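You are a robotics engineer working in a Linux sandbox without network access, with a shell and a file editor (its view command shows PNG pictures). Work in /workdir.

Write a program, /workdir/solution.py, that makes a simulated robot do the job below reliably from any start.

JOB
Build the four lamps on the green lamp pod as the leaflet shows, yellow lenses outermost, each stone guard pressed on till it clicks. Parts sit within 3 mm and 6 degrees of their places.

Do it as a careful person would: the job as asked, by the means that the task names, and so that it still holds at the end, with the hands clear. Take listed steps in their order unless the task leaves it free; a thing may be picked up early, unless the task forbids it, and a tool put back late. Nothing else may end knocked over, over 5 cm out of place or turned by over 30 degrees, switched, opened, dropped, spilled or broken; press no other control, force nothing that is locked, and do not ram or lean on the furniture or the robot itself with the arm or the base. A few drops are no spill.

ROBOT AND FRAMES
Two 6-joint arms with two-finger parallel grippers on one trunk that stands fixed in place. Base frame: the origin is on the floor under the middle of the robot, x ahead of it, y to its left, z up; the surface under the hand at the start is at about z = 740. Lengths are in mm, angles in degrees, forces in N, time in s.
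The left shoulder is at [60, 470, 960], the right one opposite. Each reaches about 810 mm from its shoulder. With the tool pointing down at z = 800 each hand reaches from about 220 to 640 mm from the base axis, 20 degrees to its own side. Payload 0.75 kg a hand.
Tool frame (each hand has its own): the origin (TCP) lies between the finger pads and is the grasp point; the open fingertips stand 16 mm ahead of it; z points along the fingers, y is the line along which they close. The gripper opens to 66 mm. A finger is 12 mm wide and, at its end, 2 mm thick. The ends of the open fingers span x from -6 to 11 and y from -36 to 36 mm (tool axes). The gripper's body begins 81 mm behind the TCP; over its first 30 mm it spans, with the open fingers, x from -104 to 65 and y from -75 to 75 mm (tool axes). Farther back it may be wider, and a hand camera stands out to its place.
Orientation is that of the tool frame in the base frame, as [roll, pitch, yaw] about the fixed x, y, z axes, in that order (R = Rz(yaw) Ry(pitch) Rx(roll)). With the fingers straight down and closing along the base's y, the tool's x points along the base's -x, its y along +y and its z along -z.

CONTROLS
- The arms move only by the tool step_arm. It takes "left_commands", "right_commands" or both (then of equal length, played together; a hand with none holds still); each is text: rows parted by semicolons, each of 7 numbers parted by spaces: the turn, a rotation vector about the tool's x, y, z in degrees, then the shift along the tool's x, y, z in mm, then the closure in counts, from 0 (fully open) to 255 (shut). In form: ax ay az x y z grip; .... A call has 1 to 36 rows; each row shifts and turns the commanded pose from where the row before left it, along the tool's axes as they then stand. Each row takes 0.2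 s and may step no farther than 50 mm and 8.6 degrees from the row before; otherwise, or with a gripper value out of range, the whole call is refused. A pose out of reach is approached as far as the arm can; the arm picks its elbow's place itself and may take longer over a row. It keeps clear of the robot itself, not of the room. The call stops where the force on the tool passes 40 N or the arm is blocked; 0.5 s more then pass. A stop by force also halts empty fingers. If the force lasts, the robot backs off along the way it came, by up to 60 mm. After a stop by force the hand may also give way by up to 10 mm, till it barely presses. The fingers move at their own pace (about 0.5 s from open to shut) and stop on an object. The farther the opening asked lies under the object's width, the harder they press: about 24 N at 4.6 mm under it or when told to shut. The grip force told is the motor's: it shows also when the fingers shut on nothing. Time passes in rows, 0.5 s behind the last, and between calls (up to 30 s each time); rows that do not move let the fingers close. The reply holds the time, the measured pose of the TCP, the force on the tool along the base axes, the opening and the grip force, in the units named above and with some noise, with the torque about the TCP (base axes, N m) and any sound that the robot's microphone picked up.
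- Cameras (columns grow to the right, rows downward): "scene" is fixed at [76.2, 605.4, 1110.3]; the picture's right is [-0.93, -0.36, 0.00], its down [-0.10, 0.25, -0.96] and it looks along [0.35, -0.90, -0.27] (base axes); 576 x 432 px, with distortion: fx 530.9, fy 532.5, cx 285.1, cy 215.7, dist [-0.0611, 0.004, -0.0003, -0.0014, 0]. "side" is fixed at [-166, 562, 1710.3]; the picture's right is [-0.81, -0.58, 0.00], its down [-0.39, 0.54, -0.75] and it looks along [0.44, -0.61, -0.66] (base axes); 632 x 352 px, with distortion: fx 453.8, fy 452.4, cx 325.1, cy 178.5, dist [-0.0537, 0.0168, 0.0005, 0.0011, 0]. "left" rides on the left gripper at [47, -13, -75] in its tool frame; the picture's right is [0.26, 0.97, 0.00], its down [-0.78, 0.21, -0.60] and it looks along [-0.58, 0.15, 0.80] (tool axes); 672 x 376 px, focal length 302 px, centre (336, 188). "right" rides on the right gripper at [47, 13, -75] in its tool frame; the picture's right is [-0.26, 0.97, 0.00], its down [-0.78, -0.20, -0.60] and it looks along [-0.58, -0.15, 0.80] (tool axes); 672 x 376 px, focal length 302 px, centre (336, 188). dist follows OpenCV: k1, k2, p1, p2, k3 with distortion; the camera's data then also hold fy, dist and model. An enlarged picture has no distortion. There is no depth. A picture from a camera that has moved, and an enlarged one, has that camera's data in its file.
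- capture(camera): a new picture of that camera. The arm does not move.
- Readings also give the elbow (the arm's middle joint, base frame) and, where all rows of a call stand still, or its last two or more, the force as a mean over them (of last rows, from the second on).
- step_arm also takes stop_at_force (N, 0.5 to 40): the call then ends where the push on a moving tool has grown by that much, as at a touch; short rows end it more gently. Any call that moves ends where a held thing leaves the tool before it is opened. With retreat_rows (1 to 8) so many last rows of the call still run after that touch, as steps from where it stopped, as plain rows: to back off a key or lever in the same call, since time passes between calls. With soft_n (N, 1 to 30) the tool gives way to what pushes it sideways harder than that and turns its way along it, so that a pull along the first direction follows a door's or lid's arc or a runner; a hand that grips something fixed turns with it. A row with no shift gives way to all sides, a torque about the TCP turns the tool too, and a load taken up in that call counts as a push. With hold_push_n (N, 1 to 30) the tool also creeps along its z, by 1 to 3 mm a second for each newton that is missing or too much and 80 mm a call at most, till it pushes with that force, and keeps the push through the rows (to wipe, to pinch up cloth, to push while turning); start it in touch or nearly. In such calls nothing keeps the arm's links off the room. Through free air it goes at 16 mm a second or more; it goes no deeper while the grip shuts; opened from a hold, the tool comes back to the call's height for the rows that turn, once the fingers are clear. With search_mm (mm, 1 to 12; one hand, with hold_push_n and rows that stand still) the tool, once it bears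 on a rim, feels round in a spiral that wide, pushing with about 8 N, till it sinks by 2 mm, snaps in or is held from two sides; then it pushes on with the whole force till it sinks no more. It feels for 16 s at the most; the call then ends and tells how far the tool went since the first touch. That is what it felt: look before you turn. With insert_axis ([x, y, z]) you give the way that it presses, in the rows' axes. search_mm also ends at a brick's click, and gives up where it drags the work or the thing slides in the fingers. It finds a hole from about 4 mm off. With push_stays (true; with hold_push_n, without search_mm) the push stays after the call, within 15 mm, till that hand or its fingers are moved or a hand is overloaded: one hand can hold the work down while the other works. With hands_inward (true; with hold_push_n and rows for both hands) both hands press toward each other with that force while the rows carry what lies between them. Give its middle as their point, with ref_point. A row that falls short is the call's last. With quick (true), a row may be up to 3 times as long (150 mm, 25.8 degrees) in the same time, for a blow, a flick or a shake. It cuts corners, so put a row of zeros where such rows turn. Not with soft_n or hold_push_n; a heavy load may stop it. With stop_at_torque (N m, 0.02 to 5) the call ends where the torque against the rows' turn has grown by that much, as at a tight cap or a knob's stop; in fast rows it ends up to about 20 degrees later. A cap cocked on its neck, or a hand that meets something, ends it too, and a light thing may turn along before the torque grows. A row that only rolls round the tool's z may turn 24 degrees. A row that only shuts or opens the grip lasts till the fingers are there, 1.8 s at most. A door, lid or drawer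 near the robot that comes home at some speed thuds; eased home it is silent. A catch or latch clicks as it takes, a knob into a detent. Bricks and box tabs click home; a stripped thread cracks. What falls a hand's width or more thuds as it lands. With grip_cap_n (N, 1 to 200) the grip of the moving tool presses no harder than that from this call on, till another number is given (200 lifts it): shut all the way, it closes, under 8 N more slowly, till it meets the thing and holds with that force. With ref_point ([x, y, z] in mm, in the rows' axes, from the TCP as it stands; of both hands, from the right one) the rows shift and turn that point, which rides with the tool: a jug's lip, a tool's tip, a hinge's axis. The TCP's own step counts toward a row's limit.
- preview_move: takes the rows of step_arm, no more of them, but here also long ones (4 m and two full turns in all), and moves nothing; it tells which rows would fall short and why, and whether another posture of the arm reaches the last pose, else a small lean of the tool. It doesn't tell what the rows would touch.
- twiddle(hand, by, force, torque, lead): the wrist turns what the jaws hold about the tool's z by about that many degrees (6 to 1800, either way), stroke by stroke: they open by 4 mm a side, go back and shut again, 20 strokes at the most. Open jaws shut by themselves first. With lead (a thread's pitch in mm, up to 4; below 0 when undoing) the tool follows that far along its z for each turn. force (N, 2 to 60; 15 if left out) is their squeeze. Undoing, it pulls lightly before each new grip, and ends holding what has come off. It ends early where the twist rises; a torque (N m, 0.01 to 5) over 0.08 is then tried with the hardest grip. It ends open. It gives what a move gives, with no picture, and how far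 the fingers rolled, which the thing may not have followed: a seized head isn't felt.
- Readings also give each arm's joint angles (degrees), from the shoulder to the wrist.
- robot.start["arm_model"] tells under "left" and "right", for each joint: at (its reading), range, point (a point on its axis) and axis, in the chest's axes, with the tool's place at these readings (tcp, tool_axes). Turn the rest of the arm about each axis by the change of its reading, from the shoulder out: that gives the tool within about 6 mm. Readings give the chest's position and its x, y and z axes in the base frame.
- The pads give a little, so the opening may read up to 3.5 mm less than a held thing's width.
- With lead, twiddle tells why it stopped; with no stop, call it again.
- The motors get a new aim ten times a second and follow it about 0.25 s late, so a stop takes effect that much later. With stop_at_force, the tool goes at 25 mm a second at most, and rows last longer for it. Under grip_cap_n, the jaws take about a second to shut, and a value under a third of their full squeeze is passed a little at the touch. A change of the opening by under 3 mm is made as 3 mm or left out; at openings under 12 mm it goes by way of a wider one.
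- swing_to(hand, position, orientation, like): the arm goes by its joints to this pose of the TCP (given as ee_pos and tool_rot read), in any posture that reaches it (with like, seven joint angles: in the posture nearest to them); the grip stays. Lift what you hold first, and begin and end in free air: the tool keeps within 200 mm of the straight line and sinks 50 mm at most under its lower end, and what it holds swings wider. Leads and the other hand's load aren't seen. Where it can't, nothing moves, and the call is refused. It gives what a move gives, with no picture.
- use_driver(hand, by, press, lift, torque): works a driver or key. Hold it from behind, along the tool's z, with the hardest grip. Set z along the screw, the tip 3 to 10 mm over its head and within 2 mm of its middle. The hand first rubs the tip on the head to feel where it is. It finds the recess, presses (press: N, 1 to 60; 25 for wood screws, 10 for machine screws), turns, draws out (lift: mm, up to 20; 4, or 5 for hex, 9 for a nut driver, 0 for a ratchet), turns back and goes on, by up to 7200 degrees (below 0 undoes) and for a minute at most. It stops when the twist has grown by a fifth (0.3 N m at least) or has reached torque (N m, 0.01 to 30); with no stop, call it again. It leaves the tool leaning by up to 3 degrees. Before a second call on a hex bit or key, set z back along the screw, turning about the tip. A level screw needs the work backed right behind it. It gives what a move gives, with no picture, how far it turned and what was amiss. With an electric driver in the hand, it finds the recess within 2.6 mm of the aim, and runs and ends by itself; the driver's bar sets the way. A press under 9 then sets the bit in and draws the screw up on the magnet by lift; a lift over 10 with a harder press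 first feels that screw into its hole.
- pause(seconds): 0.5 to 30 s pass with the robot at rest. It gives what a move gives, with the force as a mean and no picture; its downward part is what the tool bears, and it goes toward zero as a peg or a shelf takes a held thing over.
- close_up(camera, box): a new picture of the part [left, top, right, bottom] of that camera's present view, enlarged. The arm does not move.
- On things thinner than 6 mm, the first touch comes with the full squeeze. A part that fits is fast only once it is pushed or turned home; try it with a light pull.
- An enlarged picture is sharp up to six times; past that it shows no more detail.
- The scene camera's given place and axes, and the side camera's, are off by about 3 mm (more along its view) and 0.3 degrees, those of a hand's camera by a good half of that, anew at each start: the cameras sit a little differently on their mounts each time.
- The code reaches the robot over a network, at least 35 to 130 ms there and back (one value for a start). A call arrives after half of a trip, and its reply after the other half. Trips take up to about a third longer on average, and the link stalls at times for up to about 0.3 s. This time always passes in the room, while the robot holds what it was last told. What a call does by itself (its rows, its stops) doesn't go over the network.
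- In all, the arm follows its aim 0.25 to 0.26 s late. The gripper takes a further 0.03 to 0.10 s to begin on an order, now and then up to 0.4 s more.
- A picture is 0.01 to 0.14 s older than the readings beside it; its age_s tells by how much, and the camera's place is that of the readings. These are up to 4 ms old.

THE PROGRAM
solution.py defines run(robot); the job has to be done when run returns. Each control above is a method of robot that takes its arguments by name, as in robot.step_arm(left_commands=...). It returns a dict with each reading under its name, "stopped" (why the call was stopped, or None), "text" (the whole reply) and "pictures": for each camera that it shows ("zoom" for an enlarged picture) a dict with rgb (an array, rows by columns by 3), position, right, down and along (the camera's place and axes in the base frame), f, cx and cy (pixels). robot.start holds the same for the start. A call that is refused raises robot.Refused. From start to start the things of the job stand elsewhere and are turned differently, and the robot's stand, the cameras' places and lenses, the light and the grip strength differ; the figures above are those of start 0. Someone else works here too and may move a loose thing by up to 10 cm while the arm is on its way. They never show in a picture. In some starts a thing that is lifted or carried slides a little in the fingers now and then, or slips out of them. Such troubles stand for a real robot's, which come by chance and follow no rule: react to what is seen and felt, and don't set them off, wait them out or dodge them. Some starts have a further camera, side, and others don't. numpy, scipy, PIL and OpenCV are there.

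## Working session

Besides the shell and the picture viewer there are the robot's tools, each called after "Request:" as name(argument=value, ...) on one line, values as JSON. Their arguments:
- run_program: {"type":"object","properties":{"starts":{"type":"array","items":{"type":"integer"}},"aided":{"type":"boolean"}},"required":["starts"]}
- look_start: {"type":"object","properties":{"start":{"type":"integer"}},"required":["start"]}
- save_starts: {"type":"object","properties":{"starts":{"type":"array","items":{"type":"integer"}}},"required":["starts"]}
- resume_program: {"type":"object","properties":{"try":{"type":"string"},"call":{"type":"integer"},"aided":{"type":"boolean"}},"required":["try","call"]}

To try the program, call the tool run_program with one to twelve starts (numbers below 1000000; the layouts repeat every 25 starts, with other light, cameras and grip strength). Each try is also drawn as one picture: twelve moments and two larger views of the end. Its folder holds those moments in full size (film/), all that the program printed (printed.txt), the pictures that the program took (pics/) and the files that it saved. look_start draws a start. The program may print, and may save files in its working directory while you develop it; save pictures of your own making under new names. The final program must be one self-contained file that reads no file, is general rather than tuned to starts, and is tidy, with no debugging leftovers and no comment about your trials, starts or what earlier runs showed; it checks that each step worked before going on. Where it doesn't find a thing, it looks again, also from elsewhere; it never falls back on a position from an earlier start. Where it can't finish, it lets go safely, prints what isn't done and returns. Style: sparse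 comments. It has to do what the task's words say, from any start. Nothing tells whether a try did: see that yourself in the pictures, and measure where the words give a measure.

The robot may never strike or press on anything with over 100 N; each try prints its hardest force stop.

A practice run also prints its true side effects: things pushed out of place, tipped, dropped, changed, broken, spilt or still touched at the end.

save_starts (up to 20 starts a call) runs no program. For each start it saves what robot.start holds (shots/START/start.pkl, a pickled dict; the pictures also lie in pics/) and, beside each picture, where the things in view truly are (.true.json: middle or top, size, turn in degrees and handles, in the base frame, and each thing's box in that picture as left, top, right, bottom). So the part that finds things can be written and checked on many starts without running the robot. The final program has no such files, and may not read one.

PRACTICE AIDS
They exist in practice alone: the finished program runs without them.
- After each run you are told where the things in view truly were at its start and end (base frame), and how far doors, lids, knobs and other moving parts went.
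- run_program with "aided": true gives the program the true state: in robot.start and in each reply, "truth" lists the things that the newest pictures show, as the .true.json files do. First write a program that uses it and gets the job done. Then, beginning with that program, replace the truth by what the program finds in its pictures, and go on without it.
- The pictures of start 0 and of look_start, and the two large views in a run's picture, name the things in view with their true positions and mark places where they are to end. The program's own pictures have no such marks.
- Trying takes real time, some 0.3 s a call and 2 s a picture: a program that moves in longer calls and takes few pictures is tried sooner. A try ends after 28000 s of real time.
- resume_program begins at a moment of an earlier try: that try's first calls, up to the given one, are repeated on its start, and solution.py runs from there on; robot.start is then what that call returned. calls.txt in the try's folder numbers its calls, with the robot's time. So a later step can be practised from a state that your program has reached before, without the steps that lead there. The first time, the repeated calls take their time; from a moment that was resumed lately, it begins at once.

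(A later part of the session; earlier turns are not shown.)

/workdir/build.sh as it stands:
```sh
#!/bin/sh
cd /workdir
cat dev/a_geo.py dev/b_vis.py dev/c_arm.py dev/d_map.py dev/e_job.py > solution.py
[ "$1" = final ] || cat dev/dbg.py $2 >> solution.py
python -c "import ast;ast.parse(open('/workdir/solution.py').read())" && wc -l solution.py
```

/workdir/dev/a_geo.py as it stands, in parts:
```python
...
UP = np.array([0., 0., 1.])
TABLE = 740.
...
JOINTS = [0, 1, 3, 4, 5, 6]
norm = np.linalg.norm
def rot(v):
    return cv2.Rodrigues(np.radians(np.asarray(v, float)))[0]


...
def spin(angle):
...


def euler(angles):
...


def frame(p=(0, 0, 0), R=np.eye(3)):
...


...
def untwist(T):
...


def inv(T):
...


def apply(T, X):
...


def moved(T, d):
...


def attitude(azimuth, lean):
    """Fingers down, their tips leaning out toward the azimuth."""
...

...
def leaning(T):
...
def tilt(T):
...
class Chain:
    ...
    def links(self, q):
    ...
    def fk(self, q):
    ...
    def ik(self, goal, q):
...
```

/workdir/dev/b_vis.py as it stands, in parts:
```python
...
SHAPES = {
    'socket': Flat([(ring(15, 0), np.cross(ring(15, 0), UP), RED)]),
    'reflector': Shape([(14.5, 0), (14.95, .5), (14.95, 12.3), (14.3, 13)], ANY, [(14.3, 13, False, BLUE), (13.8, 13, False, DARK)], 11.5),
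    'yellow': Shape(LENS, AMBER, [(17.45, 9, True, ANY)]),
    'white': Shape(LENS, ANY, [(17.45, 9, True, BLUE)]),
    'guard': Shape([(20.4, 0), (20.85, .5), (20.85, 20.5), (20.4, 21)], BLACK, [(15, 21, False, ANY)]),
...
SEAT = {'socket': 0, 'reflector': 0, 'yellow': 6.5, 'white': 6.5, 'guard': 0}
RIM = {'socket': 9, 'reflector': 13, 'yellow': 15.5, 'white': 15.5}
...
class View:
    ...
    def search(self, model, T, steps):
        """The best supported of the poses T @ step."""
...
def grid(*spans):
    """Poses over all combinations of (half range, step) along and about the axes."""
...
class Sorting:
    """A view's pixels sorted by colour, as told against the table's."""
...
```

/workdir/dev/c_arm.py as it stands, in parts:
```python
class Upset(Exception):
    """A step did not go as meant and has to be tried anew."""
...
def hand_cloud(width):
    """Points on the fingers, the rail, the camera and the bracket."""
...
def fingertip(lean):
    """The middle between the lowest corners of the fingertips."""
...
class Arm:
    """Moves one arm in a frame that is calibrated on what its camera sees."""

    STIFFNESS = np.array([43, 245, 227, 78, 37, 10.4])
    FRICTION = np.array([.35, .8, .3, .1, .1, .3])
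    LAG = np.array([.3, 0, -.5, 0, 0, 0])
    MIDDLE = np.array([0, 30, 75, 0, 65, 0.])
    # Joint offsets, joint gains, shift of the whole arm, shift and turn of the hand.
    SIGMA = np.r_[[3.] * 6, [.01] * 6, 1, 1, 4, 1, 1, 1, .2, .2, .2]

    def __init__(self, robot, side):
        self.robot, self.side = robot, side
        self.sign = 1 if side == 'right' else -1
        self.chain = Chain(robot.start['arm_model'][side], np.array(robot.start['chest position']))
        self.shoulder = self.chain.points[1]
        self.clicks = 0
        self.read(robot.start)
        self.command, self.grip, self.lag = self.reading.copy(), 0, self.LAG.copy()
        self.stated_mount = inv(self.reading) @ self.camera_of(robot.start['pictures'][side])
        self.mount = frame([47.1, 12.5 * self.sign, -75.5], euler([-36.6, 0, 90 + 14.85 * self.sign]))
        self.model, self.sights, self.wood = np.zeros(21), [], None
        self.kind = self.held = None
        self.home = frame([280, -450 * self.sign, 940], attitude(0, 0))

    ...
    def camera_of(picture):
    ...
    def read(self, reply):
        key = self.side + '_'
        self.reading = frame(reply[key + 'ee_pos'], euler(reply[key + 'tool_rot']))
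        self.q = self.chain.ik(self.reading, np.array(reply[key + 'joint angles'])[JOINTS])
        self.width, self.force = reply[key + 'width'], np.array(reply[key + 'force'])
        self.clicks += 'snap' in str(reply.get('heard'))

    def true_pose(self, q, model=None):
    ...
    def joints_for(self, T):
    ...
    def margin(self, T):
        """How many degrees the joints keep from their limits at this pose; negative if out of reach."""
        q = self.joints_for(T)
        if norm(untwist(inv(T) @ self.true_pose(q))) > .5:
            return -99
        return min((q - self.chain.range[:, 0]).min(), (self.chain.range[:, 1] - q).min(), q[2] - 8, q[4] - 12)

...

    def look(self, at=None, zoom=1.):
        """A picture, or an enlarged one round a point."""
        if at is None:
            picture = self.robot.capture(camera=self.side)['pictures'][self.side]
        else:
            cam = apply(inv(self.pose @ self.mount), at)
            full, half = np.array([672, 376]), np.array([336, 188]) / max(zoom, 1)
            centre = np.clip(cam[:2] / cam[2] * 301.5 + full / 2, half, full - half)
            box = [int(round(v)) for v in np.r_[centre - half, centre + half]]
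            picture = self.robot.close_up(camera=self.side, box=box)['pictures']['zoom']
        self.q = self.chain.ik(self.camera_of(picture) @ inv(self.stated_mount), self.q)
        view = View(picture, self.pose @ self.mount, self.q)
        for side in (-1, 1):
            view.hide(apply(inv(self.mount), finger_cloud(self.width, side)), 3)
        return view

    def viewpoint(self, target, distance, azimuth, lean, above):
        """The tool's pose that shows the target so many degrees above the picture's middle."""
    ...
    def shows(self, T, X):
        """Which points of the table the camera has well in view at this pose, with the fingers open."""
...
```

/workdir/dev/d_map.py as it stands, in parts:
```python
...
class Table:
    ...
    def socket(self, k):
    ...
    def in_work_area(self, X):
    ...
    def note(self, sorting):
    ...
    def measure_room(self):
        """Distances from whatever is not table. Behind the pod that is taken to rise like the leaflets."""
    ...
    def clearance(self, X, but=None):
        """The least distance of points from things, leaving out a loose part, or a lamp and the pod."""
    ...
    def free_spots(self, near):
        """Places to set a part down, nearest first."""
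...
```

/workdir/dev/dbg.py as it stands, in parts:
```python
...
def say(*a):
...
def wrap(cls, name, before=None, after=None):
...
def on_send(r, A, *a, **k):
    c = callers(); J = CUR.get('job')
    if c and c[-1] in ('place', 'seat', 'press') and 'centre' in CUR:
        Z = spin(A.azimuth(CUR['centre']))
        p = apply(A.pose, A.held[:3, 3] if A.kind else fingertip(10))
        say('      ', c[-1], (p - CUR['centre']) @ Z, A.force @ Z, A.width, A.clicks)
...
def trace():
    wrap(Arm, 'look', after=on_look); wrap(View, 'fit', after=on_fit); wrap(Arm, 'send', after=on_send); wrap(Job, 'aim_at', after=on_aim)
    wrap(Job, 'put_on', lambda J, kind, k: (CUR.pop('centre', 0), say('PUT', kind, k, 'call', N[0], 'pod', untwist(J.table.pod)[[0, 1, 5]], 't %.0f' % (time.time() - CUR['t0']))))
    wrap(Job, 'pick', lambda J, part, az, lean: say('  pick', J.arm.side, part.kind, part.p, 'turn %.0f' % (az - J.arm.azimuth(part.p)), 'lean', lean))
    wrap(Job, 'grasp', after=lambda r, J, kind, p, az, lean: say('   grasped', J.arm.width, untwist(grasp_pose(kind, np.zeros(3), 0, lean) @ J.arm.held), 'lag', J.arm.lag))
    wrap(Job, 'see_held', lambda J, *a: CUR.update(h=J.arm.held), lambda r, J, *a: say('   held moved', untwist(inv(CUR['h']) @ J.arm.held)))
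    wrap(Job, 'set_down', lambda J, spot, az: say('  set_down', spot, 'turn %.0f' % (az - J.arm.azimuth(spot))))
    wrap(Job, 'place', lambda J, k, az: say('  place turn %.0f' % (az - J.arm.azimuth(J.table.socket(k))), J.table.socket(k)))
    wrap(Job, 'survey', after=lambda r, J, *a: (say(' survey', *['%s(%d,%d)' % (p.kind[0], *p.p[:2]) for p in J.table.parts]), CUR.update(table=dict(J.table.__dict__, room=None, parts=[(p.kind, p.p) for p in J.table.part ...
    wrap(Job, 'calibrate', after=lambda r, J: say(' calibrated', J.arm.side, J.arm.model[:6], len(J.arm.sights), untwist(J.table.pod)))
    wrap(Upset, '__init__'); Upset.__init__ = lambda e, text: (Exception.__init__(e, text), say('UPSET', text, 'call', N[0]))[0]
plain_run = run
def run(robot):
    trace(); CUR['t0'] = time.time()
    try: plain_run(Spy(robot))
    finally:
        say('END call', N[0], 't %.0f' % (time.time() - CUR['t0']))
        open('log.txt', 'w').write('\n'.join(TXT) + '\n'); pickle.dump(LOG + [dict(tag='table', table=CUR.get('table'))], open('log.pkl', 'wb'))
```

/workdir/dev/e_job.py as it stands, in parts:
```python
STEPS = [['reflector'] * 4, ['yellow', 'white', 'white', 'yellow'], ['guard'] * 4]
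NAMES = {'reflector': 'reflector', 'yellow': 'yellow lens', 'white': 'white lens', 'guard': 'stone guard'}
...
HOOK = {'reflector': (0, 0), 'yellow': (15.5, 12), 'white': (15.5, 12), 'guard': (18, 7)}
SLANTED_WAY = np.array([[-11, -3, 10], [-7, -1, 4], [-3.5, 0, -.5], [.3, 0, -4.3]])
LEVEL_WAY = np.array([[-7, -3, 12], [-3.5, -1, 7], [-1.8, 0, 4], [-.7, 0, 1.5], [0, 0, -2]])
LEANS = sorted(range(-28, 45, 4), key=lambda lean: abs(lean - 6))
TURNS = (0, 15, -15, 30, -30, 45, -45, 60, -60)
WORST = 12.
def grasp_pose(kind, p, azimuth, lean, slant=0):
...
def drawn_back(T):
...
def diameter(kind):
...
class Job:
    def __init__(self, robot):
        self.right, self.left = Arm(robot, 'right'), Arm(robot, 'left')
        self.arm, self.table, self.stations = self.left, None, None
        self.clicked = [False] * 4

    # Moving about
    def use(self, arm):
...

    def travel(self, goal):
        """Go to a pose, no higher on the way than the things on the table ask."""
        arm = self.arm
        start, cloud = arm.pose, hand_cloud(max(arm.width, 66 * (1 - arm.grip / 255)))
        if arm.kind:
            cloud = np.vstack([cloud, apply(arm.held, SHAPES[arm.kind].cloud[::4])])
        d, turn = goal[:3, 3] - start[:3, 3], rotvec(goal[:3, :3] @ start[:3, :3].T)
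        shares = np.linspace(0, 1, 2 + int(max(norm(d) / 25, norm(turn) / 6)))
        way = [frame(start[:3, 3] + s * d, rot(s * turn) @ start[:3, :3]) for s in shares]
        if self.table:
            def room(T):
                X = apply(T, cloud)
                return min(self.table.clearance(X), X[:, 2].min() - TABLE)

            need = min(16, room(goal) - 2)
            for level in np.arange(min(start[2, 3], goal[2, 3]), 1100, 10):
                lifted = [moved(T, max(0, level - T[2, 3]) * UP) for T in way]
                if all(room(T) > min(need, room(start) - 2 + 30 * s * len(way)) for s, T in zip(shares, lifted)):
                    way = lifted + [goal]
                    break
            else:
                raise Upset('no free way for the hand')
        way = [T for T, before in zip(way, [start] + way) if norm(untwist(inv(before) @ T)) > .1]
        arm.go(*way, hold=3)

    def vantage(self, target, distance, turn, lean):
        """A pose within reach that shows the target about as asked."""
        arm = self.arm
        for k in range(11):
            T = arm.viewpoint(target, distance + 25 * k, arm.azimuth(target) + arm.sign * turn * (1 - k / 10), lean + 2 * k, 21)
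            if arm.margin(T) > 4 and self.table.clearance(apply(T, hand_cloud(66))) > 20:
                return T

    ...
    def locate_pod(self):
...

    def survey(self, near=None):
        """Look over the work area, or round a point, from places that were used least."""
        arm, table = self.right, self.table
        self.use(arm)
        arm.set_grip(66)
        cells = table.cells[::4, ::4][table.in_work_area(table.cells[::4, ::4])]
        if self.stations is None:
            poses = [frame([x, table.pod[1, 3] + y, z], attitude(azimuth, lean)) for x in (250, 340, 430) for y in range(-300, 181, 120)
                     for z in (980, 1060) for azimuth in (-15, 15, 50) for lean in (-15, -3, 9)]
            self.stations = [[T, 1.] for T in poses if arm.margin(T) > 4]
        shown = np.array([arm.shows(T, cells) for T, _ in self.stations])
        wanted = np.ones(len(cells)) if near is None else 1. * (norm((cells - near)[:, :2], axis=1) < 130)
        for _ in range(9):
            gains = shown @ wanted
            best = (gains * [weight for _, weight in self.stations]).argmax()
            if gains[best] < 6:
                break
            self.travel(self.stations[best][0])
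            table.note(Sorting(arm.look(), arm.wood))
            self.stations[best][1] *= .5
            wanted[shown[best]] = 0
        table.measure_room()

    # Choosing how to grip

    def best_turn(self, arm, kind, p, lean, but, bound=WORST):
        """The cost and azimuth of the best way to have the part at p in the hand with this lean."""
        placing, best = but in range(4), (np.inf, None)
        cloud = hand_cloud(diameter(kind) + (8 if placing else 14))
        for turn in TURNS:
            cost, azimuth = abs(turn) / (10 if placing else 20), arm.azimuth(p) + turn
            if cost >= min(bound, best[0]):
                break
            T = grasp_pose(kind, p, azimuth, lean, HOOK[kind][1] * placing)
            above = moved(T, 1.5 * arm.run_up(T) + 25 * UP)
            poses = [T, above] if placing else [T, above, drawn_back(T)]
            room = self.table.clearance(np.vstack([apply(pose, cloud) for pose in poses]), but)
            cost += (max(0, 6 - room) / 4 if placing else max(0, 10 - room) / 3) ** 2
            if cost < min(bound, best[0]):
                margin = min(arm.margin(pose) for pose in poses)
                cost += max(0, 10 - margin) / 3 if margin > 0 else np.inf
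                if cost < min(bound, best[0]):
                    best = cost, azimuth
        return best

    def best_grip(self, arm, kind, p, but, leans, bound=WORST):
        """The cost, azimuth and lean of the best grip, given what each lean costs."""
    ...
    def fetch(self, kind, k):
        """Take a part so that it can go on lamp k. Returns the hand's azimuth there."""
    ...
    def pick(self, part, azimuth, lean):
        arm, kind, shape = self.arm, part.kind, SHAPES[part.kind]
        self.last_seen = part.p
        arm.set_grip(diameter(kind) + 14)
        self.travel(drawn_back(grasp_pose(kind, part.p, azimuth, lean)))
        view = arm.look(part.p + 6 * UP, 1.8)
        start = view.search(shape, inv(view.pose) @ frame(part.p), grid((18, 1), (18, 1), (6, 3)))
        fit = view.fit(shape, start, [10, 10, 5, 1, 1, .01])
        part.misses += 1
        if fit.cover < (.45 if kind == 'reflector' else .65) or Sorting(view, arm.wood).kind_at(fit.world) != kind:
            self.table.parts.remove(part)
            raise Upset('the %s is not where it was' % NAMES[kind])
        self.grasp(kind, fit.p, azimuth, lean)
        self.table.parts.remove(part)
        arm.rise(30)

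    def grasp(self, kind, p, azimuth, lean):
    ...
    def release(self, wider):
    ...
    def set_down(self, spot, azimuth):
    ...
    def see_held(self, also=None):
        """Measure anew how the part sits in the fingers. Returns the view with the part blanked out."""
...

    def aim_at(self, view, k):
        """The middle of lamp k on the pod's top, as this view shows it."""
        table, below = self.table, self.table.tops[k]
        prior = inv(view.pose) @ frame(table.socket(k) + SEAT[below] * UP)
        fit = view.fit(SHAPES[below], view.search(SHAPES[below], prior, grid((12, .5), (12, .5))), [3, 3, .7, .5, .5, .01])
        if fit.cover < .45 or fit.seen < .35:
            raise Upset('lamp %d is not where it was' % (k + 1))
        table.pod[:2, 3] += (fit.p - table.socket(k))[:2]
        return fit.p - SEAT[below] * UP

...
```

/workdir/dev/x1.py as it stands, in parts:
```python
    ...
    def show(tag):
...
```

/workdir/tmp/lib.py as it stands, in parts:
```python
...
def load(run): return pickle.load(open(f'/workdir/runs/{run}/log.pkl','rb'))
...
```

```bash
cd /workdir && cat runs/023_start12/log.txt; echo; grep -v "^time\|^left\|^right_\|^chest" runs/023_start7/log.txt | cut -c1-250 | tail -14; python - <<'EOF'
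import numpy as np
np.set_printoptions(precision=2,suppress=True,linewidth=200)
for s in (12,7):
    d=np.load(f'/workdir/runs/023_start{s}/d.npy'); q0,c,q,rep=d.transpose(1,0,2)
    print('rep-q',(rep-q).mean(0),(rep-q).std(0))
    for j in range(6):
        m=abs(c-q0)[:,j]>3; X=np.c_[np.ones(m.sum()),np.sign(c-q0)[m,j]]
        for name,y in (('q',(c-q)[m,j]),('rep',(c-rep)[m,j])):
            b=np.linalg.lstsq(X,y,rcond=None)[0]; print(s,j,name,b,(y-X@b).std().round(2),end=' | ')
        print()
EOF
```

```text
[[-175. -104.    2. -175. -105. -175.]
 [ 175.   70.  178.  175.  126.  175.]]
ref cmd-q [ 0.3  0.2 -0.4 -0.5 -0.2  0.5] q [  9.9   4.1 107.2   0.5  59.1  -0.3] rep-q [ 0.   0.  -0.   0.   0.1  0. ] []
far cmd-q [-0.2 -0.6  0.7 -0.8 -0.9  0.4] q [ 7.  47.7 46.8  0.5 76.3  1.5] rep-q [-0.   0.  -0.1  0.   0.1 -0.1] []
short cmd-q [-1.   1.3  0.  -0.2 -1.8 -0.7] q [ 6.8 63.7 15.5  0.  91.2  1.5] rep-q [-0.   0.2 -0.4  0.1  0.1 -0.1] [('right hand out of reach, approached as far as the arm can', 'row 2 (row 2: the arm is stretched; short by 20.0 mm and 0.0 degrees)')]
time: 11.2
left_ee_pos: [287.2, 37.7, 1077.0]
left_tool_rot: [178.8, -0.6, 179.8]
left_force: [1.9, -3.1, 1.4]
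left_wrist_torque: [0.03, -0.01, 0.02]
left_width: 66.0
left_grasp_force: 0.0
left_joint angles: [62.3, 31.5, 0.0, 40.6, 0.0, 109.3, 62.0]
left_elbow: [157.0, 286.1, 1185.0]
right_ee_pos: [679.4, -395.8, 899.1]
right_tool_rot: [179.7, 9.7, -174.7]
right_force: [-7.0, 0.1, 0.9]
right_wrist_torque: [0.01, -0.12, 0.02]
right_width: 66.0
right_grasp_force: 0.2
right_joint angles: [6.8, 63.9, 0.0, 15.1, 0.1, 91.3, 1.4]
right_elbow: [353.0, -435.0, 1039.3]
right hand out of reach, approache
[ 679.4 -395.8  899.1] [ 750. -400.  900.]
back cmd-q [ -0.7  15.3 -29.7  -0.3  13.1  -0.7] q [ 7.5 31.8 77.2  0.  62.4  2.6] rep-q [-0.   0.  -0.2 -0.   0.1  0. ] []
[ 578.2 -401.4  889. ] [ 650. -400.  900.]
ref2 cmd-q [ -1.9  12.8 -14.8  -0.3   2.1  -2.1] q [ 12.1  -8.6 121.7   0.2  56.8   2.2] rep-q [-0.   0.1  0.  -0.  -0.   0.1] []
diff [ 67.3  12.2 -13.3  -0.2  -0.5   0.2] [-69.6   0.1   2. ]
time: 20.9
left_ee_pos: [287.2, 37.8, 1077.0]
left_tool_rot: [178.8, -0.6, 179.8]
left_force: [1.2, -2.0, 1.5]
left_wrist_torque: [0.01, 0.03, 0.01]
left_width: 66.0
left_grasp_force: 0.1
left_joint angles: [62.3, 31.5, 0.0, 40.6, 0.0, 109.2, 62.0]
left_elbow: [157.0, 286.1, 1185.0]
right_ee_pos: [373.1, -402.2, 951.6]
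right_tool_rot: [179.5, 8.5, -170.3]
right_force: [-3.2, -0.3, -3.3]
right_wrist_torque: [0.05, -0.07, -0.02]
right_width: 66.0
right_grasp_force: 0.1
right_joint angles: [12.1, -
swung cmd-q [-0.  -0.7 -1.   0.   0.1 -0. ] q [ 12.1  -8.6 121.4   0.2  58.7   2.3] rep-q [-0.   0.1  0.   0.  -0.   0. ] []
ref3 cmd-q [ 0.3 -0.1 -1.  -0.  -0.2  0.2] q [  9.9   4.4 107.9   0.   59.1  -0.1] rep-q [-0.1  0.  -0.  -0.  -0.  -0. ] []
diff [ 4.7 -1.4  5.2  0.4  1.   0. ] [-3.5 -2.  -5.9]

[[-175. -104.    2. -175. -105. -175.]
 [ 175.   70.  178.  175.  126.  175.]]
ref cmd-q [ 0.4  0.1 -0.4 -1.  -0.4  0.7] q [  9.8   4.1 107.2   0.9  59.3  -0.6] rep-q [ 0.  -0.   0.1 -0.   0.   0.1] []
far cmd-q [-0.1 -0.3 -0.1 -0.9 -0.4  0.3] q [ 7.  47.4 47.5  0.5 75.9  1.6] rep-q [ 0.   0.1 -0.1 -0.   0.1  0. ] []
short cmd-q [-0.8  0.9  0.  -0.7 -1.9 -0.7] q [ 6.7 63.3 17.   0.6 90.5  1.5] rep-q [ 0.   0.1 -0.2  0.   0.2 -0. ] [('right hand out of reach, approached as far as the arm can', 'row 2 (row 2: the arm is stretched; short by 11.0 mm and 0.0 degrees)'
right hand out of reach, approached 
[ 678.  -395.7  895.2] [ 750. -400.  900.]
back cmd-q [ -0.6  15.3 -29.6  -0.9  12.8  -0.6] q [ 7.5 31.8 77.   0.6 62.7  2.5] rep-q [ 0.  -0.  -0.  -0.1 -0.1  0. ] []
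[ 577.7 -400.2  889.3] [ 650. -400.  900.]
ref2 cmd-q [ -1.9  12.8 -15.2  -0.6   2.2  -1.9] q [ 12.1  -8.5 122.1   0.6  56.7   2.1] rep-q [ 0.   0.  -0.  -0.1 -0.   0. ] []
diff [ 69.2  12.1 -11.4  -0.1  -0.3   0.2] [-71.2  -0.2   0.1]
swung cmd-q [-0.1 -0.8 -1.1  0.   0.2 -0.1] q [ 12.2  -8.5 121.9   0.5  58.6   2.2] rep-q [-0.1  0.  -0.1  0.1  0.1 -0.1] []
ref3 cmd-q [ 0.4 -0.3 -0.9 -0.2 -0.3  0.5] q [  9.8   4.5 107.8   0.2  59.2  -0.3] rep-q [-0.  -0.  -0.  -0.1 -0.   0. ] []
diff [ 3.9 -2.1  5.1  0.7  0.9 -0.2] [-2.6 -2.5 -5.7]
rep-q [-0.03  0.04 -0.05  0.01  0.02 -0.01] [0.03 0.04 0.07 0.05 0.06 0.08]
12 0 q [0.1 0.2] 0.2 | 12 0 rep [0.13 0.21] 0.21 | 
12 1 q [-0.79  0.5 ] 0.28 | 12 1 rep [-0.83  0.5 ] 0.28 | 
12 2 q [-0.84  0.52] 0.42 | 12 2 rep [-0.78  0.51] 0.39 | 
12 3 q [-0.07  0.15] 0.16 | 12 3 rep [-0.07  0.14] 0.16 | 
12 4 q [0.08 0.16] 0.27 | 12 4 rep [0.06 0.15] 0.27 | 
12 5 q [0.2  0.35] 0.24 | 12 5 rep [0.21 0.35] 0.25 | 
rep-q [-0.    0.01 -0.04 -0.02  0.01 -0.  ] [0.03 0.04 0.05 0.06 0.05 0.07]
7 0 q [0.04 0.19] 0.19 | 7 0 rep [0.04 0.19] 0.18 | 
7 1 q [-1.01  0.49] 0.38 | 7 1 rep [-1.02  0.49] 0.38 | 
7 2 q [-0.43  0.46] 0.33 | 7 2 rep [-0.4   0.45] 0.35 | 
7 3 q [-0.02  0.15] 0.23 | 7 3 rep [-0.01  0.17] 0.24 | 
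7 4 q [-0.12  0.13] 0.24 | 7 4 rep [-0.12  0.14] 0.24 | 
7 5 q [0.01 0.26] 0.31 | 7 5 rep [0.01 0.28] 0.3 | 
```

```bash
cd /workdir && cat > tmp/g1.py <<'EOF'
import numpy as np
np.set_printoptions(precision=2,suppress=True,linewidth=200)
for s in (12,7):
    d=np.load(f'/workdir/runs/023_start{s}/d.npy'); q0,c,q,rep=d.transpose(1,0,2)
    r=np.radians(rep); up=np.sin(r[:,1]); fore=np.sin(r[:,1]+r[:,2]); tool=np.sin(r[:,1]+r[:,2]+r[:,4])
    for j in range(6):
        m=abs(c-q0)[:,j]>3; sg=np.sign(c-q0)[:,j]; y=(c-rep)[:,j]
        for name,X in (('const',np.c_[np.ones(40),sg]),('grav',np.c_[np.ones(40),sg,up,fore,tool]),('speed',np.c_[np.ones(40),sg,up,fore,tool,(c-q0)[:,j]/30])):
            b=np.linalg.lstsq(X[m],y[m],rcond=None)[0]; print(s,j,name,b,(y-X@b)[m].std().round(2),end=' | ')
        print()
    if s==7:
        for j in (0,1,2):
            o=np.argsort((c-q0)[:,j]); print(np.c_[(c-q0)[o,j],(c-rep)[o,j]].T.round(1))
EOF
python tmp/g1.py
```

```text
12 0 const [0.13 0.21] 0.21 | 12 0 grav [-0.12  0.19 -0.24  0.28  0.24] 0.19 | 12 0 speed [-0.08  0.21 -0.23  0.24  0.24 -0.02] 0.19 | 
12 1 const [-0.83  0.5 ] 0.28 | 12 1 grav [-1.03  0.57 -0.43  0.31  0.12] 0.27 | 12 1 speed [-1.21  0.51 -0.51  0.53  0.13  0.11] 0.27 | 
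12 2 const [-0.78  0.51] 0.39 | 12 2 grav [ 1.57  0.38 -0.46 -2.31 -0.44] 0.35 | 12 2 speed [ 1.55  0.31 -0.35 -2.32 -0.44  0.1 ] 0.35 | 
12 3 const [-0.07  0.14] 0.16 | 12 3 grav [ 0.18  0.14  0.18 -0.25 -0.28] 0.14 | 12 3 speed [ 0.48  0.1   0.2  -0.57 -0.3   0.09] 0.14 | 
12 4 const [0.06 0.15] 0.27 | 12 4 grav [-0.69  0.15  0.    0.77  0.15] 0.27 | 12 4 speed [-0.53  0.   -0.06  0.57  0.35  0.27] 0.25 | 
12 5 const [0.21 0.35] 0.25 | 12 5 grav [-0.82  0.32 -0.41  1.09  0.57] 0.2 | 12 5 speed [-0.88  0.31 -0.41  1.16  0.57  0.01] 0.2 | 
7 0 const [0.04 0.19] 0.18 | 7 0 grav [ 0.27  0.18  0.13 -0.3   0.06] 0.18 | 7 0 speed [ 0.32  0.21  0.14 -0.35  0.07 -0.03] 0.18 | 
7 1 const [-1.02  0.49] 0.38 | 7 1 grav [-2.24  0.74 -1.53  1.7   0.21] 0.24 | 7 1 speed [-2.28  0.73 -1.55  1.74  0.21  0.02] 0.24 | 
7 2 const [-0.4   0.45] 0.35 | 7 2 grav [ 1.86  0.45  0.35 -2.44 -0.34] 0.34 | 7 2 speed [ 1.87  0.35  0.51 -2.49 -0.34  0.15] 0.32 | 
7 3 const [-0.01  0.17] 0.24 | 7 3 grav [-2.25  0.19 -0.12  2.51 -0.26] 0.2 | 7 3 speed [-1.89  0.14 -0.11  2.13 -0.27  0.11] 0.2 | 
7 4 const [-0.12  0.14] 0.24 | 7 4 grav [-0.71  0.09 -0.02  0.71 -0.35] 0.23 | 7 4 speed [-0.61  0.01 -0.06  0.58 -0.23  0.15] 0.23 | 
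7 5 const [0.01 0.28] 0.3 | 7 5 grav [ 2.37  0.3   0.4  -2.67  0.12] 0.29 | 7 5 speed [ 2.13  0.25  0.37 -2.4   0.12  0.05] 0.28 | 
[[-54.4 -48.  -47.7 -39.4 -35.7 -35.2 -30.2 -30.2 -28.9 -23.7 -21.9 -21.3 -21.1 -17.5 -17.2 -17.1 -16.7 -13.1  -8.4  -4.7  -2.3  -1.4  11.   11.9  17.2  18.3  18.8  20.3  22.7  28.8  29.2  30.9
   32.4  33.4  37.6  41.6  48.9  51.8  57.3  61.1]
 [ -0.4  -0.2   0.1   0.   -0.2  -0.   -0.1  -0.2  -0.1  -0.2   0.2  -0.1   0.1  -0.8  -0.3  -0.1  -0.1  -0.2  -0.4  -0.2  -0.3  -0.4   0.3   0.2   0.4   0.1   0.1   0.    0.3   0.1   0.5   0.
    0.3   0.3   0.4   0.2   0.1   0.2   0.4   0.1]]
[[-52.1 -51.9 -34.4 -25.8 -24.5 -24.3 -22.8 -18.7 -18.4 -17.4 -15.2 -10.6  -9.6  -6.6  -6.6  -5.8  -4.1  -3.5  -3.   -2.8  -2.3  -0.2   2.1   2.6   3.3   7.7  11.3  12.9  13.3  14.2  15.2  17.5
   17.9  18.3  19.6  23.8  24.6  29.2  31.1  38.4]
 [ -0.9  -1.1  -1.   -2.1  -1.9  -1.8  -1.4  -0.4  -1.5  -2.   -1.8  -1.7  -1.8  -1.7  -1.4  -1.   -2.   -1.5  -1.4  -1.8  -1.3  -1.   -0.9  -0.1  -0.5  -0.7  -0.5  -0.3  -0.5  -0.3  -0.7  -1.1
   -0.5  -0.7  -0.8  -0.4   0.1  -0.7  -0.6  -0.2]]
[[-75.2 -49.  -48.5 -42.4 -33.8 -32.1 -28.4 -25.  -24.6 -21.2 -20.4 -18.6 -18.2 -11.7 -11.3  -6.4  -5.4  -4.3  -2.8  -0.    4.8   8.1   9.1  12.9  13.4  14.6  16.   16.4  16.8  18.6  18.7  18.8
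   23.3  23.9  24.6  24.7  29.3  58.1  66.   73.6]
 [ -1.9  -1.1  -1.   -0.7  -1.   -1.6  -0.6  -0.7  -0.6   0.2  -0.7  -0.4  -0.5  -0.9  -0.9  -0.5  -1.3  -1.   -0.5  -0.1   0.1   0.1  -0.   -0.3   0.3   0.2  -0.1   0.2  -0.2   0.3  -0.3   0.1
    0.2   0.1   0.2   0.4   0.3  -0.2   0.1  -0.3]]
```

```bash
cd /workdir && mkdir -p old && cp -r dev old/dev_022 && python - <<'EOF'
s=open('dev/c_arm.py').read()
a=s.index("    STIFFNESS ="); b=s.index("    MIDDLE =")
s=s[:a]+'''    STIFFNESS = np.array([43, 245, 227, 78, 37, 10.4])
    FRICTION = np.array([.3, .65, .4, .15, .15, .3])
    SAG = np.array([0, -.9, -.55, 0, 0, 0])
'''+s[b:]
s=s.replace("        self.command, self.grip, self.lag = self.reading.copy(), 0, self.LAG.copy()\n",
"        self.sag, self.sense = self.SAG.copy(), np.zeros(6)\n        self.aim, self.grip, self.in_step = self.q + self.sag, 0, False\n")
s=s.replace("""        self.reading = frame(reply[key + 'ee_pos'], euler(reply[key + 'tool_rot']))
        self.q = self.chain.ik(self.reading, np.array(reply[key + 'joint angles'])[JOINTS])
""","""        self.reading, self.angles = frame(reply[key + 'ee_pos'], euler(reply[key + 'tool_rot'])), reply[key + 'joint angles']
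        self.q = self.chain.ik(self.reading, np.array(self.angles)[JOINTS])
""")
a=s.index("        return min((q - self.chain.range"); b=s.index("    def look(")
s=s[:a]+'''        bend = q[4] * np.cos(np.radians(q[3]))
        return min((q - self.chain.range[:, 0]).min(), (self.chain.range[:, 1] - q).min(), q[2] - 8, bend - 12)

    def at_height(self, q, z):
        """The joints q with the arm swung up or down till the tool is at height z."""
        swing = np.array([0, 1, 0, 0, -1, 0])
        for _ in range(2):
            now = self.true_pose(q)[2, 3]
            q = q + swing * (z - now) / (self.true_pose(q + swing)[2, 3] - now)
        return q

    def send(self, aims, hold=0, step=40):
        """Give the motors these joint angles, one after the other."""
        rows = []
        for aim in aims:
            aim = np.clip(aim, self.chain.range[:, 0] + .3, self.chain.range[:, 1] - .3)
            d = untwist(inv(self.chain.fk(self.aim)) @ self.chain.fk(aim))
            n = int(max(1, np.ceil(norm(d[:3]) / step), np.ceil(norm(d[3:]) / 7)))
            poses = [self.chain.fk(q) for q in np.linspace(self.aim, aim, n + 1)]
            rows += [np.roll(untwist(inv(a) @ b), 3) for a, b in zip(poses, poses[1:])]
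            self.aim = aim
        rows += [np.zeros(6)] * hold
        for i in range(0, len(rows), 36):
            text = ';'.join(' '.join('%.4f' % v for v in row) + ' %d' % self.grip for row in rows[i:i + 36])
            reply = self.robot.step_arm(**{self.side + '_commands': text})
            self.read(reply)
            if reply['stopped'] or any('out of reach' in key for key in reply):
                self.aim, self.in_step = self.q + self.sag, False
                raise Upset('the %s arm stopped: %s' % (self.side, reply['stopped'] or 'out of reach'))

    def get_in_step(self):
        """Set the robot's commanded pose, from which the rows count, to a known one."""
        T = self.chain.fk(self.aim)
        angles = Rotation.from_matrix(T[:3, :3]).as_euler('xyz', degrees=True)
        self.read(self.robot.swing_to(hand=self.side, position=T[:3, 3].tolist(), orientation=angles.tolist(), like=list(self.angles)))
        self.in_step = True

    def follow(self, path, hold=0):
        """Go through joint poses, allowing for sag and for the friction that each joint meets on its way."""
        aims = []
        for q, before in zip(path, [self.q, *path]):
            self.sense = np.clip(self.sense + (q - before) / .1, -1, 1)
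            aims.append(q + self.sag + self.FRICTION * self.sense)
        self.send(aims, hold)

    def shift(self, d, **options):
        self.send([self.chain.ik(moved(self.chain.fk(self.aim), d), self.aim)], **options)

    def set_grip(self, width):
        self.grip = int(np.clip(round(255 * (1 - width / 66)), 0, 255))

    def open_to(self, width):
        self.set_grip(width)
        self.send([], hold=5)

    def rise(self, height):
        self.follow([self.chain.ik(moved(self.reading, h * UP), self.q) for h in (1, 2.5, 5, 9, 15, 25, height) if h <= height])

    def run_up(self, T):
        """The way by which a glide comes to T, per unit."""
        return spin(self.azimuth(T[:3, 3])) @ [-8, -8, 8]

    def glide(self, T):
        """Come to a pose slowly and with every joint moving its usual way, and learn the sag from what is left."""
        back = self.run_up(T)
        path = [moved(self.pose, 15 * UP)] if norm(self.pose[:3, 3] - T[:3, 3]) < 18 else []
        path += [moved(T, 1.5 * back + 8 * UP)] + [moved(T, k * back) for k in (1.5, 1, .6, .35, .2, .1, .05, 0)]
        self.follow([self.joints_for(pose) for pose in path], hold=2)
        self.sag += .7 * (self.SAG + np.clip(self.aim - self.q - self.FRICTION * self.sense - self.SAG, -1.8, 1.8) - self.sag)

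    def settle(self, T, point=(0, 0, 0), tolerance=1.5):
        """Bring a point of the tool to where it lies at pose T."""
        for _ in range(4):
            self.glide(T)
            error = apply(T, point) - apply(self.pose, point)
            if norm(error[:2]) < tolerance and abs(error[2]) < 2 * tolerance:
                return
        if norm(error) > 5:
            raise Upset('the hand did not reach its place')

    def lag(self):
        """How far the joints now trail their aims, as long as the tool is free."""
        usual = self.sag + self.FRICTION * self.sense
        return np.clip(self.aim - self.q, usual - self.FRICTION, usual + self.FRICTION)

    def bear(self, T, point, push, lag, **options):
        """Aim so that the soft joints, held at pose T, push a point of the tool straight down."""
        q = self.joints_for(T)
        tool, axes, points = self.chain.links(q)
        torque = np.cross(axes, (apply(tool, point) - points) / 1000) @ (-push * UP)
        self.send([q + lag + np.degrees(torque / self.STIFFNESS)], **options)

'''+s[b:]
s=s.replace("""            picture = self.robot.capture(camera=self.side)['pictures'][self.side]
""","""            reply, name = self.robot.capture(camera=self.side), self.side
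""").replace("""            picture = self.robot.close_up(camera=self.side, box=box)['pictures']['zoom']
        self.q = self.chain.ik(self.camera_of(picture) @ inv(self.stated_mount), self.q)
""","""            reply, name = self.robot.close_up(camera=self.side, box=box), 'zoom'
        picture = reply['pictures'][name]
        self.clicks += 'snap' in str(reply.get('heard'))
        self.reading = self.camera_of(picture) @ inv(self.stated_mount)
        self.q = self.chain.ik(self.reading, self.q)
""")
open('dev/c_arm.py','w').write(s)

s=open('dev/e_job.py').read()
a=s.index("    def travel("); b=s.index("    def vantage(")
s=s[:a]+'''    def travel(self, goal):
        """Go to a pose, no higher on the way than the things on the table ask."""
        arm = self.arm
        if not arm.in_step:
            arm.get_in_step()
        start, end = arm.pose, arm.joints_for(goal)
        cloud = hand_cloud(max(arm.width, 66 * (1 - arm.grip / 255)))
        if arm.kind:
            cloud = np.vstack([cloud, apply(arm.held, SHAPES[arm.kind].cloud[::4])])
        shares = np.linspace(0, 1, 2 + int(max(norm((goal - start)[:3, 3]) / 25, abs(end - arm.q).max() / 6)))
        heights = start[2, 3] + shares * (goal - start)[2, 3]

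        def room(q):
            X = apply(arm.true_pose(q), cloud)
            return min(self.table.clearance(X), X[:, 2].min() - TABLE) if self.table else np.inf

        needs = np.minimum(min(16, room(end) - 2), room(arm.q) - 2 + 30 * np.arange(len(shares)))
        for level in np.arange(heights.min(), 1100, 10):
            way = [arm.at_height(arm.q + s * (end - arm.q), max(level, z)) for s, z in zip(shares, heights)]
            if all(room(q) >= need for q, need in zip(way, needs)):
                break
        else:
            raise Upset('there is no free way for the hand')
        way = [q for q, before in zip(way + [end], [arm.q] + way) if abs(q - before).max() > .05]
        if way:
            before = ([arm.q] + way)[-2]
            arm.follow(way[:-1] + [before + s * (end - before) for s in (.5, .8, .95, 1)], hold=2)

'''+s[b:]
a=s.index("    def survey("); b=s.index("    # Choosing how")
s=s[:a]+'''    def survey(self):
        """Look over the work area, from places that were used least."""
        arm, table = self.right, self.table
        self.use(arm)
        arm.set_grip(66)
        cells = table.cells[::4, ::4][table.in_work_area(table.cells[::4, ::4])]
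        if self.stations is None:
            poses = [frame([x, table.pod[1, 3] + y, z], attitude(azimuth, lean)) for x in (250, 340, 430) for y in range(-300, 181, 120)
                     for z in (980, 1060) for azimuth in (-15, 15, 50) for lean in (-15, -3, 9)]
            self.stations = [[T, 1.] for T in poses if arm.margin(T) > 4]
        shown = np.array([arm.shows(T, cells) for T, _ in self.stations])
        wanted = np.ones(len(cells))
        for _ in range(9):
            gains = shown @ wanted
            best = (gains * [weight for _, weight in self.stations]).argmax()
            if gains[best] < 6:
                break
            self.travel(self.stations[best][0])
            table.note(Sorting(arm.look(), arm.wood))
            self.stations[best][1] *= .5
            wanted[shown[best]] = 0
        table.measure_room()

'''+s[b:]
s=s.replace("cost += max(0, 10 - margin) / 3 if margin > 0 else np.inf","cost += max(0, 10 - margin) / 3 if margin > .5 else np.inf")
s=s.replace("        self.last_seen = part.p\n","")
a=s.index("    def aim_at(")
s=s[:a]+'''    def aim_at(self, k, azimuth, lean):
        """See the held part and lamp k in one picture. Returns the lamp's middle on the pod's top."""
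        arm, table, below = self.arm, self.table, self.table.tops[k]
        for distance, reach in ((140, 12), (165, 24)):
            self.travel(arm.viewpoint(table.socket(k) + 8 * UP, distance, azimuth, lean, 23))
            view = self.see_held(table.socket(k))
            prior = inv(view.pose) @ frame(table.socket(k) + SEAT[below] * UP)
            fit = view.fit(SHAPES[below], view.search(SHAPES[below], prior, grid((reach, .5), (reach, .5))), [3, 3, .7, .5, .5, .01])
            if fit.cover > CLEAR[below] and fit.seen > .4:
                table.pod[:2, 3] += (fit.p - table.socket(k))[:2]
                return fit.p - SEAT[below] * UP
        raise Upset('lamp %d is not where it was' % (k + 1))

    def place(self, k, azimuth):
        """Put the held part on lamp k, anew while it lands on top instead of going in. Returns whether it went in."""
        arm, table, kind = self.arm, self.table, self.arm.kind
        radius, slant = HOOK[kind]
        Z, edge, way = spin(azimuth), np.array([-radius, 0, 0]), SLANTED_WAY if slant else LEVEL_WAY
        R, rim = Z @ rot([0, -slant, 0]), Z @ [.5 - radius, 0, RIM[table.tops[k]]]

        def pose(centre, step):
            return frame(centre + rim + Z @ step - R @ edge, R) @ inv(arm.held)

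        for tries, dither in enumerate(DITHER):
            if tries:
                arm.rise(25)
            centre = self.aim_at(k, azimuth, leaning(pose(table.socket(k), way[-1]))) + Z @ dither
            if arm.margin(pose(centre, way[-1])) < -2:
                raise Upset('the %s has turned in the fingers' % NAMES[kind])
            arm.glide(pose(centre, way[0]))
            self.see_held()
            for step in way[1:]:
                d = centre + rim + Z @ step - apply(arm.pose @ arm.held, edge)
                arm.shift(np.clip(d, -6, 6), step=3, hold=1)
            went_in = self.lower(pose(centre, way[-1])[:3, 3], centre[2] + SEAT[kind], 4 if slant else 1.5) < ENGAGED[kind]
            if went_in:
                break
        self.unfinished = k, kind
        self.release(8)
        return went_in

    def lower(self, start, floor, push):
        """Lower the held part along its own axis, leaning on it lightly at the end. Returns how high it stays."""
        arm, lag, T = self.arm, self.arm.lag(), self.arm.pose
        point, axis = apply(arm.held, [0, 0, 5]), (T @ arm.held)[:3, 2]
        T = moved(T, np.clip(start - T[:3, 3], -.5, .5) * [1, 1, 0])
        first = height = (T @ arm.held)[2, 3] - floor
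        stalled = 0
        while height > .3 and stalled < 2:
            force = push if stalled or height < 4.5 else 0
            arm.bear(moved(T, (max(height - 3.5, 0) - first) * axis), point, force, lag, step=3, hold=1)
            before, height = height, (arm.pose @ arm.held)[2, 3] - floor
            stalled = stalled + 1 + (force >= 4) if before - height < .5 else 0
        return height

    def inspect(self, k, kind, went_in=False):
        """Look at lamp k. Returns whether the part is 'seated', 'askew' or 'missing', and its fit."""
        arm, table, shape = self.arm, self.table, SHAPES[kind]
        seat = table.socket(k) + SEAT[kind] * UP
        self.travel(self.vantage(seat + 8 * UP, 150, 0, 16))
        view = arm.look(seat + 8 * UP, 2)
        prior = inv(view.pose) @ frame(seat, spin(arm.azimuth(seat)))
        level = view.fit(shape, view.search(shape, prior, grid((12, .5), (12, .5))), [3, 3, .8, .6, .6, .01])
        start = view.search(shape, prior @ frame(3 * UP), grid((9, 1.5), (9, 1.5), (6, 3), (20, 10), (20, 10)))
        free = view.fit(shape, start, [3, 3, 3, 8, 8, .01])
        askew = free.cover > max(level.cover + .1, CLEAR[kind]) and (free.p[2] > seat[2] + 2.5 or tilt(free.world) > 6)
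        if not askew and level.cover > CLEAR[kind] - .15 * went_in:
            return 'seated', level
        below = SHAPES[table.tops[k]]
        prior = prior @ frame((SEAT[table.tops[k]] - SEAT[kind]) * UP)
        bare = view.fit(below, view.search(below, prior, grid((12, .5), (12, .5))), [3, 3, .8, .6, .6, .01])
        return ('missing', bare) if bare.cover > max(free.cover, CLEAR[table.tops[k]]) else ('askew', free)

    def press(self, top, width, pushes):
        """Push down on a point with the fingertips, harder each time, till there is a click."""
        arm, clicks = self.arm, self.arm.clicks
        azimuth = arm.azimuth(top)

        def pose(lean):
            return frame(top - attitude(azimuth, lean) @ fingertip(lean), attitude(azimuth, lean))

        lean = max(range(4, 49, 2), key=lambda lean: min(arm.margin(pose(lean)), 12) - lean / 20)
        T, tip = pose(lean), fingertip(lean)
        arm.set_grip(width)
        self.travel(moved(T, 1.5 * arm.run_up(T) + 20 * UP))
        arm.settle(moved(T, 6 * UP), tip)
        lag = arm.lag()
        for push in pushes:
            arm.bear(T, tip, push, lag, step=5, hold=2)
            if arm.clicks > clicks:
                break
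        arm.bear(arm.pose, tip, 0, lag, step=12, hold=1)
        arm.rise(30)

    def finish(self, went_in=False):
        """Check the part last put on, and take it off again if it does not sit right."""
        (k, kind), arm, table = self.unfinished, self.arm, self.table
        state, fit = self.inspect(k, kind, went_in)
        if state == 'askew':
            self.press(apply(fit.world, SHAPES[kind].height * UP), 34 * (kind == 'guard'), (2, 4))
            arm.set_grip(diameter(kind) + 8)
            state, fit = self.inspect(k, kind)
        if state == 'seated':
            table.tops[k] = kind
            table.pod[:2, 3] += (fit.p - table.socket(k))[:2]
        elif state == 'askew':
            cost, azimuth, lean = self.best_grip(arm, kind, fit.p, k, {lean: abs(lean - 6) / 12 for lean in LEANS}, 3 * WORST)
            if azimuth is None:
                raise Upset('the %s lies askew and out of reach' % NAMES[kind])
            arm.set_grip(diameter(kind) + 14)
            self.travel(drawn_back(grasp_pose(kind, fit.p, azimuth, lean)))
            self.grasp(kind, fit.p + 2 * UP, azimuth, lean)
        self.unfinished = None
        if state != 'seated':
            raise Upset('the %s did not seat' % NAMES[kind])

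    def put_on(self, kind, k):
        table, arm = self.table, self.right
        if self.unfinished:
            self.finish()
        if table.tops[k] != kind:
            azimuth = self.fetch(kind, k)
            self.clicks_before = arm.clicks
            self.finish(self.place(k, azimuth))
        if kind == 'guard' and arm.clicks == self.clicks_before:
            self.press(table.socket(k) + SHAPES[kind].height * UP, 34, (4, 10, 15, 20, 25, 30, 34))
            if arm.clicks == self.clicks_before:
                raise Upset('the stone guard did not click')

    def let_go(self):
        """Set down whatever the hand holds, and get it clear."""
        arm = self.arm
        if arm.kind and arm.width > diameter(arm.kind) - 5:
            arm.rise(30)
            for spot in self.table.free_spots(arm.pose[:3, 3]):
                T = frame(spot, spin(arm.azimuth(spot))) @ inv(arm.held)
                if arm.margin(T) > 3 and self.table.clearance(apply(T, hand_cloud(55))) > 10:
                    return self.set_down(spot, arm.azimuth(spot))
        arm.kind = arm.held = None
        if arm.pose[2, 3] < TABLE + 100:
            arm.open_to(max(arm.width + 6, 45))
            arm.rise(45)

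    def look_round(self):
        if self.table:
            self.locate_pod()
        self.survey()

    def attempt(self, action, *arguments):
        """Do a step, taking stock and trying anew after each upset."""
        for tries in range(5):
            try:
                if tries:
                    self.let_go()
                    self.look_round()
                return action(*arguments)
            except (Upset, self.arm.robot.Refused) as trouble:
                print('Upset:', trouble)
        raise Upset('gave up')

    def build(self):
        self.attempt(self.use, self.right)
        self.attempt(self.survey)
        for kinds in STEPS:
            for k in (3, 2, 1, 0):
                self.attempt(self.put_on, kinds[k], k)
            self.attempt(self.locate_pod)
        self.travel(self.arm.home)


def run(robot):
    try:
        Job(robot).build()
    except Upset as trouble:
        print('Not done:', trouble)
'''
s=s.replace("        self.clicked = [False] * 4\n","        self.unfinished, self.clicks_before = None, 0\n")
s=s.replace("LEANS = sorted","""DITHER = np.array([[0, 0, 0], [-.9, -.5, 0], [.9, -.5, 0], [0, 1, 0]])
# A part has gone in when it is less than so high over its seat.
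ENGAGED = {'reflector': 4.5, 'yellow': 4.2, 'white': 4.2, 'guard': 7}
# The share of a part's outline that has to show.
CLEAR = {'socket': .7, 'reflector': .45, 'yellow': .65, 'white': .65, 'guard': .5}
LEANS = sorted""")
s=s.replace("LEVEL_WAY = np.array([[-7, -3, 12], [-3.5, -1, 7], [-1.8, 0, 4], [-.7, 0, 1.5], [0, 0, -2]])","LEVEL_WAY = np.array([[-7, -3, 12], [-4, -1.5, 7], [-2.5, -.6, 4], [-1.5, -.3, 1.5], [-.8, -.3, -1]])")
open('dev/e_job.py','w').write(s)

s=open('dev/dbg.py').read()
s=s.replace("('place', 'seat', 'press')","('place', 'lower', 'press')").replace("'lag', J.arm.lag))","'sag', J.arm.sag))")
s=s.replace("    wrap(Upset, '__init__')","""    wrap(Job, 'inspect', after=lambda r, J, *a: say('  state', r[0]))
    wrap(Job, 'travel', after=lambda r, J, goal: CUR.setdefault('miss', []).append((J.arm.pose - goal)[:3, 3] @ spin(J.arm.azimuth(goal[:3, 3]))))
    wrap(Arm, 'settle', lambda A, *a: CUR.update(n=N[0]), lambda r, A, *a: CUR.setdefault('glides', []).append(N[0] - CUR['n']))
    wrap(Upset, '__init__')""")
s=s.replace("        say('END call'","        if 'miss' in CUR: say('travel miss', np.mean(CUR['miss'], 0), np.std(CUR['miss'], 0), np.abs(CUR['miss']).max(0), 'glides', np.array(CUR.get('glides', [])))\n        say('END call'")
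open('dev/dbg.py','w').write(s)
EOF
./build.sh
```

```text
1284 solution.py
```

```bash
cd /workdir && python - <<'EOF'
s=open('dev/e_job.py').read()
s=s.replace("        self.unfinished = k, kind\n        self.release(8)","        self.release(8)")
s=s.replace('''    def finish(self, went_in=False):
        """Check the part last put on, and take it off again if it does not sit right."""
        (k, kind), arm, table = self.unfinished, self.arm, self.table
''','''    def check(self, k, kind, went_in=False):
        """Note a part as put on if it sits right, and take it off again if it lies askew."""
        arm, table = self.arm, self.table
''')
a=s.index("            self.grasp(kind, fit.p + 2 * UP"); b=s.index("        if kind == 'guard' and arm.clicks")
s=s[:a]+'''            self.grasp(kind, fit.p + 2 * UP, azimuth, lean)
            raise Upset('the %s lay askew' % NAMES[kind])

    def put_on(self, kind, k):
        table, arm = self.table, self.right
        if self.begun == (k, kind) and table.tops[k] != kind:
            self.check(k, kind)
        if table.tops[k] != kind:
            azimuth = self.fetch(kind, k)
            self.begun, self.clicks_before = (k, kind), arm.clicks
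            self.check(k, kind, self.place(k, azimuth))
        if table.tops[k] != kind:
            raise Upset('the %s is not on the lamp' % NAMES[kind])
'''+s[b:]
s=s.replace("self.unfinished, self.clicks_before = None, 0","self.begun, self.clicks_before = None, 0")
open('dev/e_job.py','w').write(s)
EOF
./build.sh; cat > tmp/sum.py <<'EOF'
# python tmp/sum.py RUN -> digest of each start
import sys,glob,re
for d in sorted(glob.glob(f'/workdir/runs/{sys.argv[1]}_start*'),key=lambda d:int(d.split('start')[1])):
    try: L=open(d+'/log.txt').read().split('\n')
    except FileNotFoundError: print(d,'no log'); continue
    puts=[l for l in L if l.startswith('PUT')]
    pods=[[float(x) for x in re.search(r'pod \[(.*)\]',l).group(1).split()] for l in puts]
    print('==',d.split('/')[-1],len(puts),'puts, last',puts[-1].split(' call')[0] if puts else '', 'snaps',sum('snap' in l for l in L),'pod moved',[round(b-a) for a,b in zip(pods[0],pods[-1])] if pods else '', L[-2], 'relays',sum('set_down' in l for l in L), 'left' * any('calibrated left' in l for l in L))
    cur=''; aims=0
    for l in L:
        if l.startswith('PUT'): cur=l.split(' call')[0][4:]; aims=0
        if 'aim_at' in l:
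            aims+=1
            if aims>1: print('   ',cur,': again',l.strip())
        if l.startswith('UPSET') or ('!!' in l and 'snap' not in l) or ('state' in l and 'seated' not in l): print('   ',cur,':',l.strip()[:200])
        m=re.search(r'held moved \[(.*)\]',l)
        if m:
            v=[abs(float(x)) for x in m.group(1).split()]
            if max(v[:3])>3 or max(v[3:])>5: print('   ',cur,':',l.strip())
    p=open(d+'/printed.txt').read()
    if 'Not done' in p or 'Traceback' in p: print('   PRINTED',p[-300:])
EOF
```

```text
1283 solution.py
```

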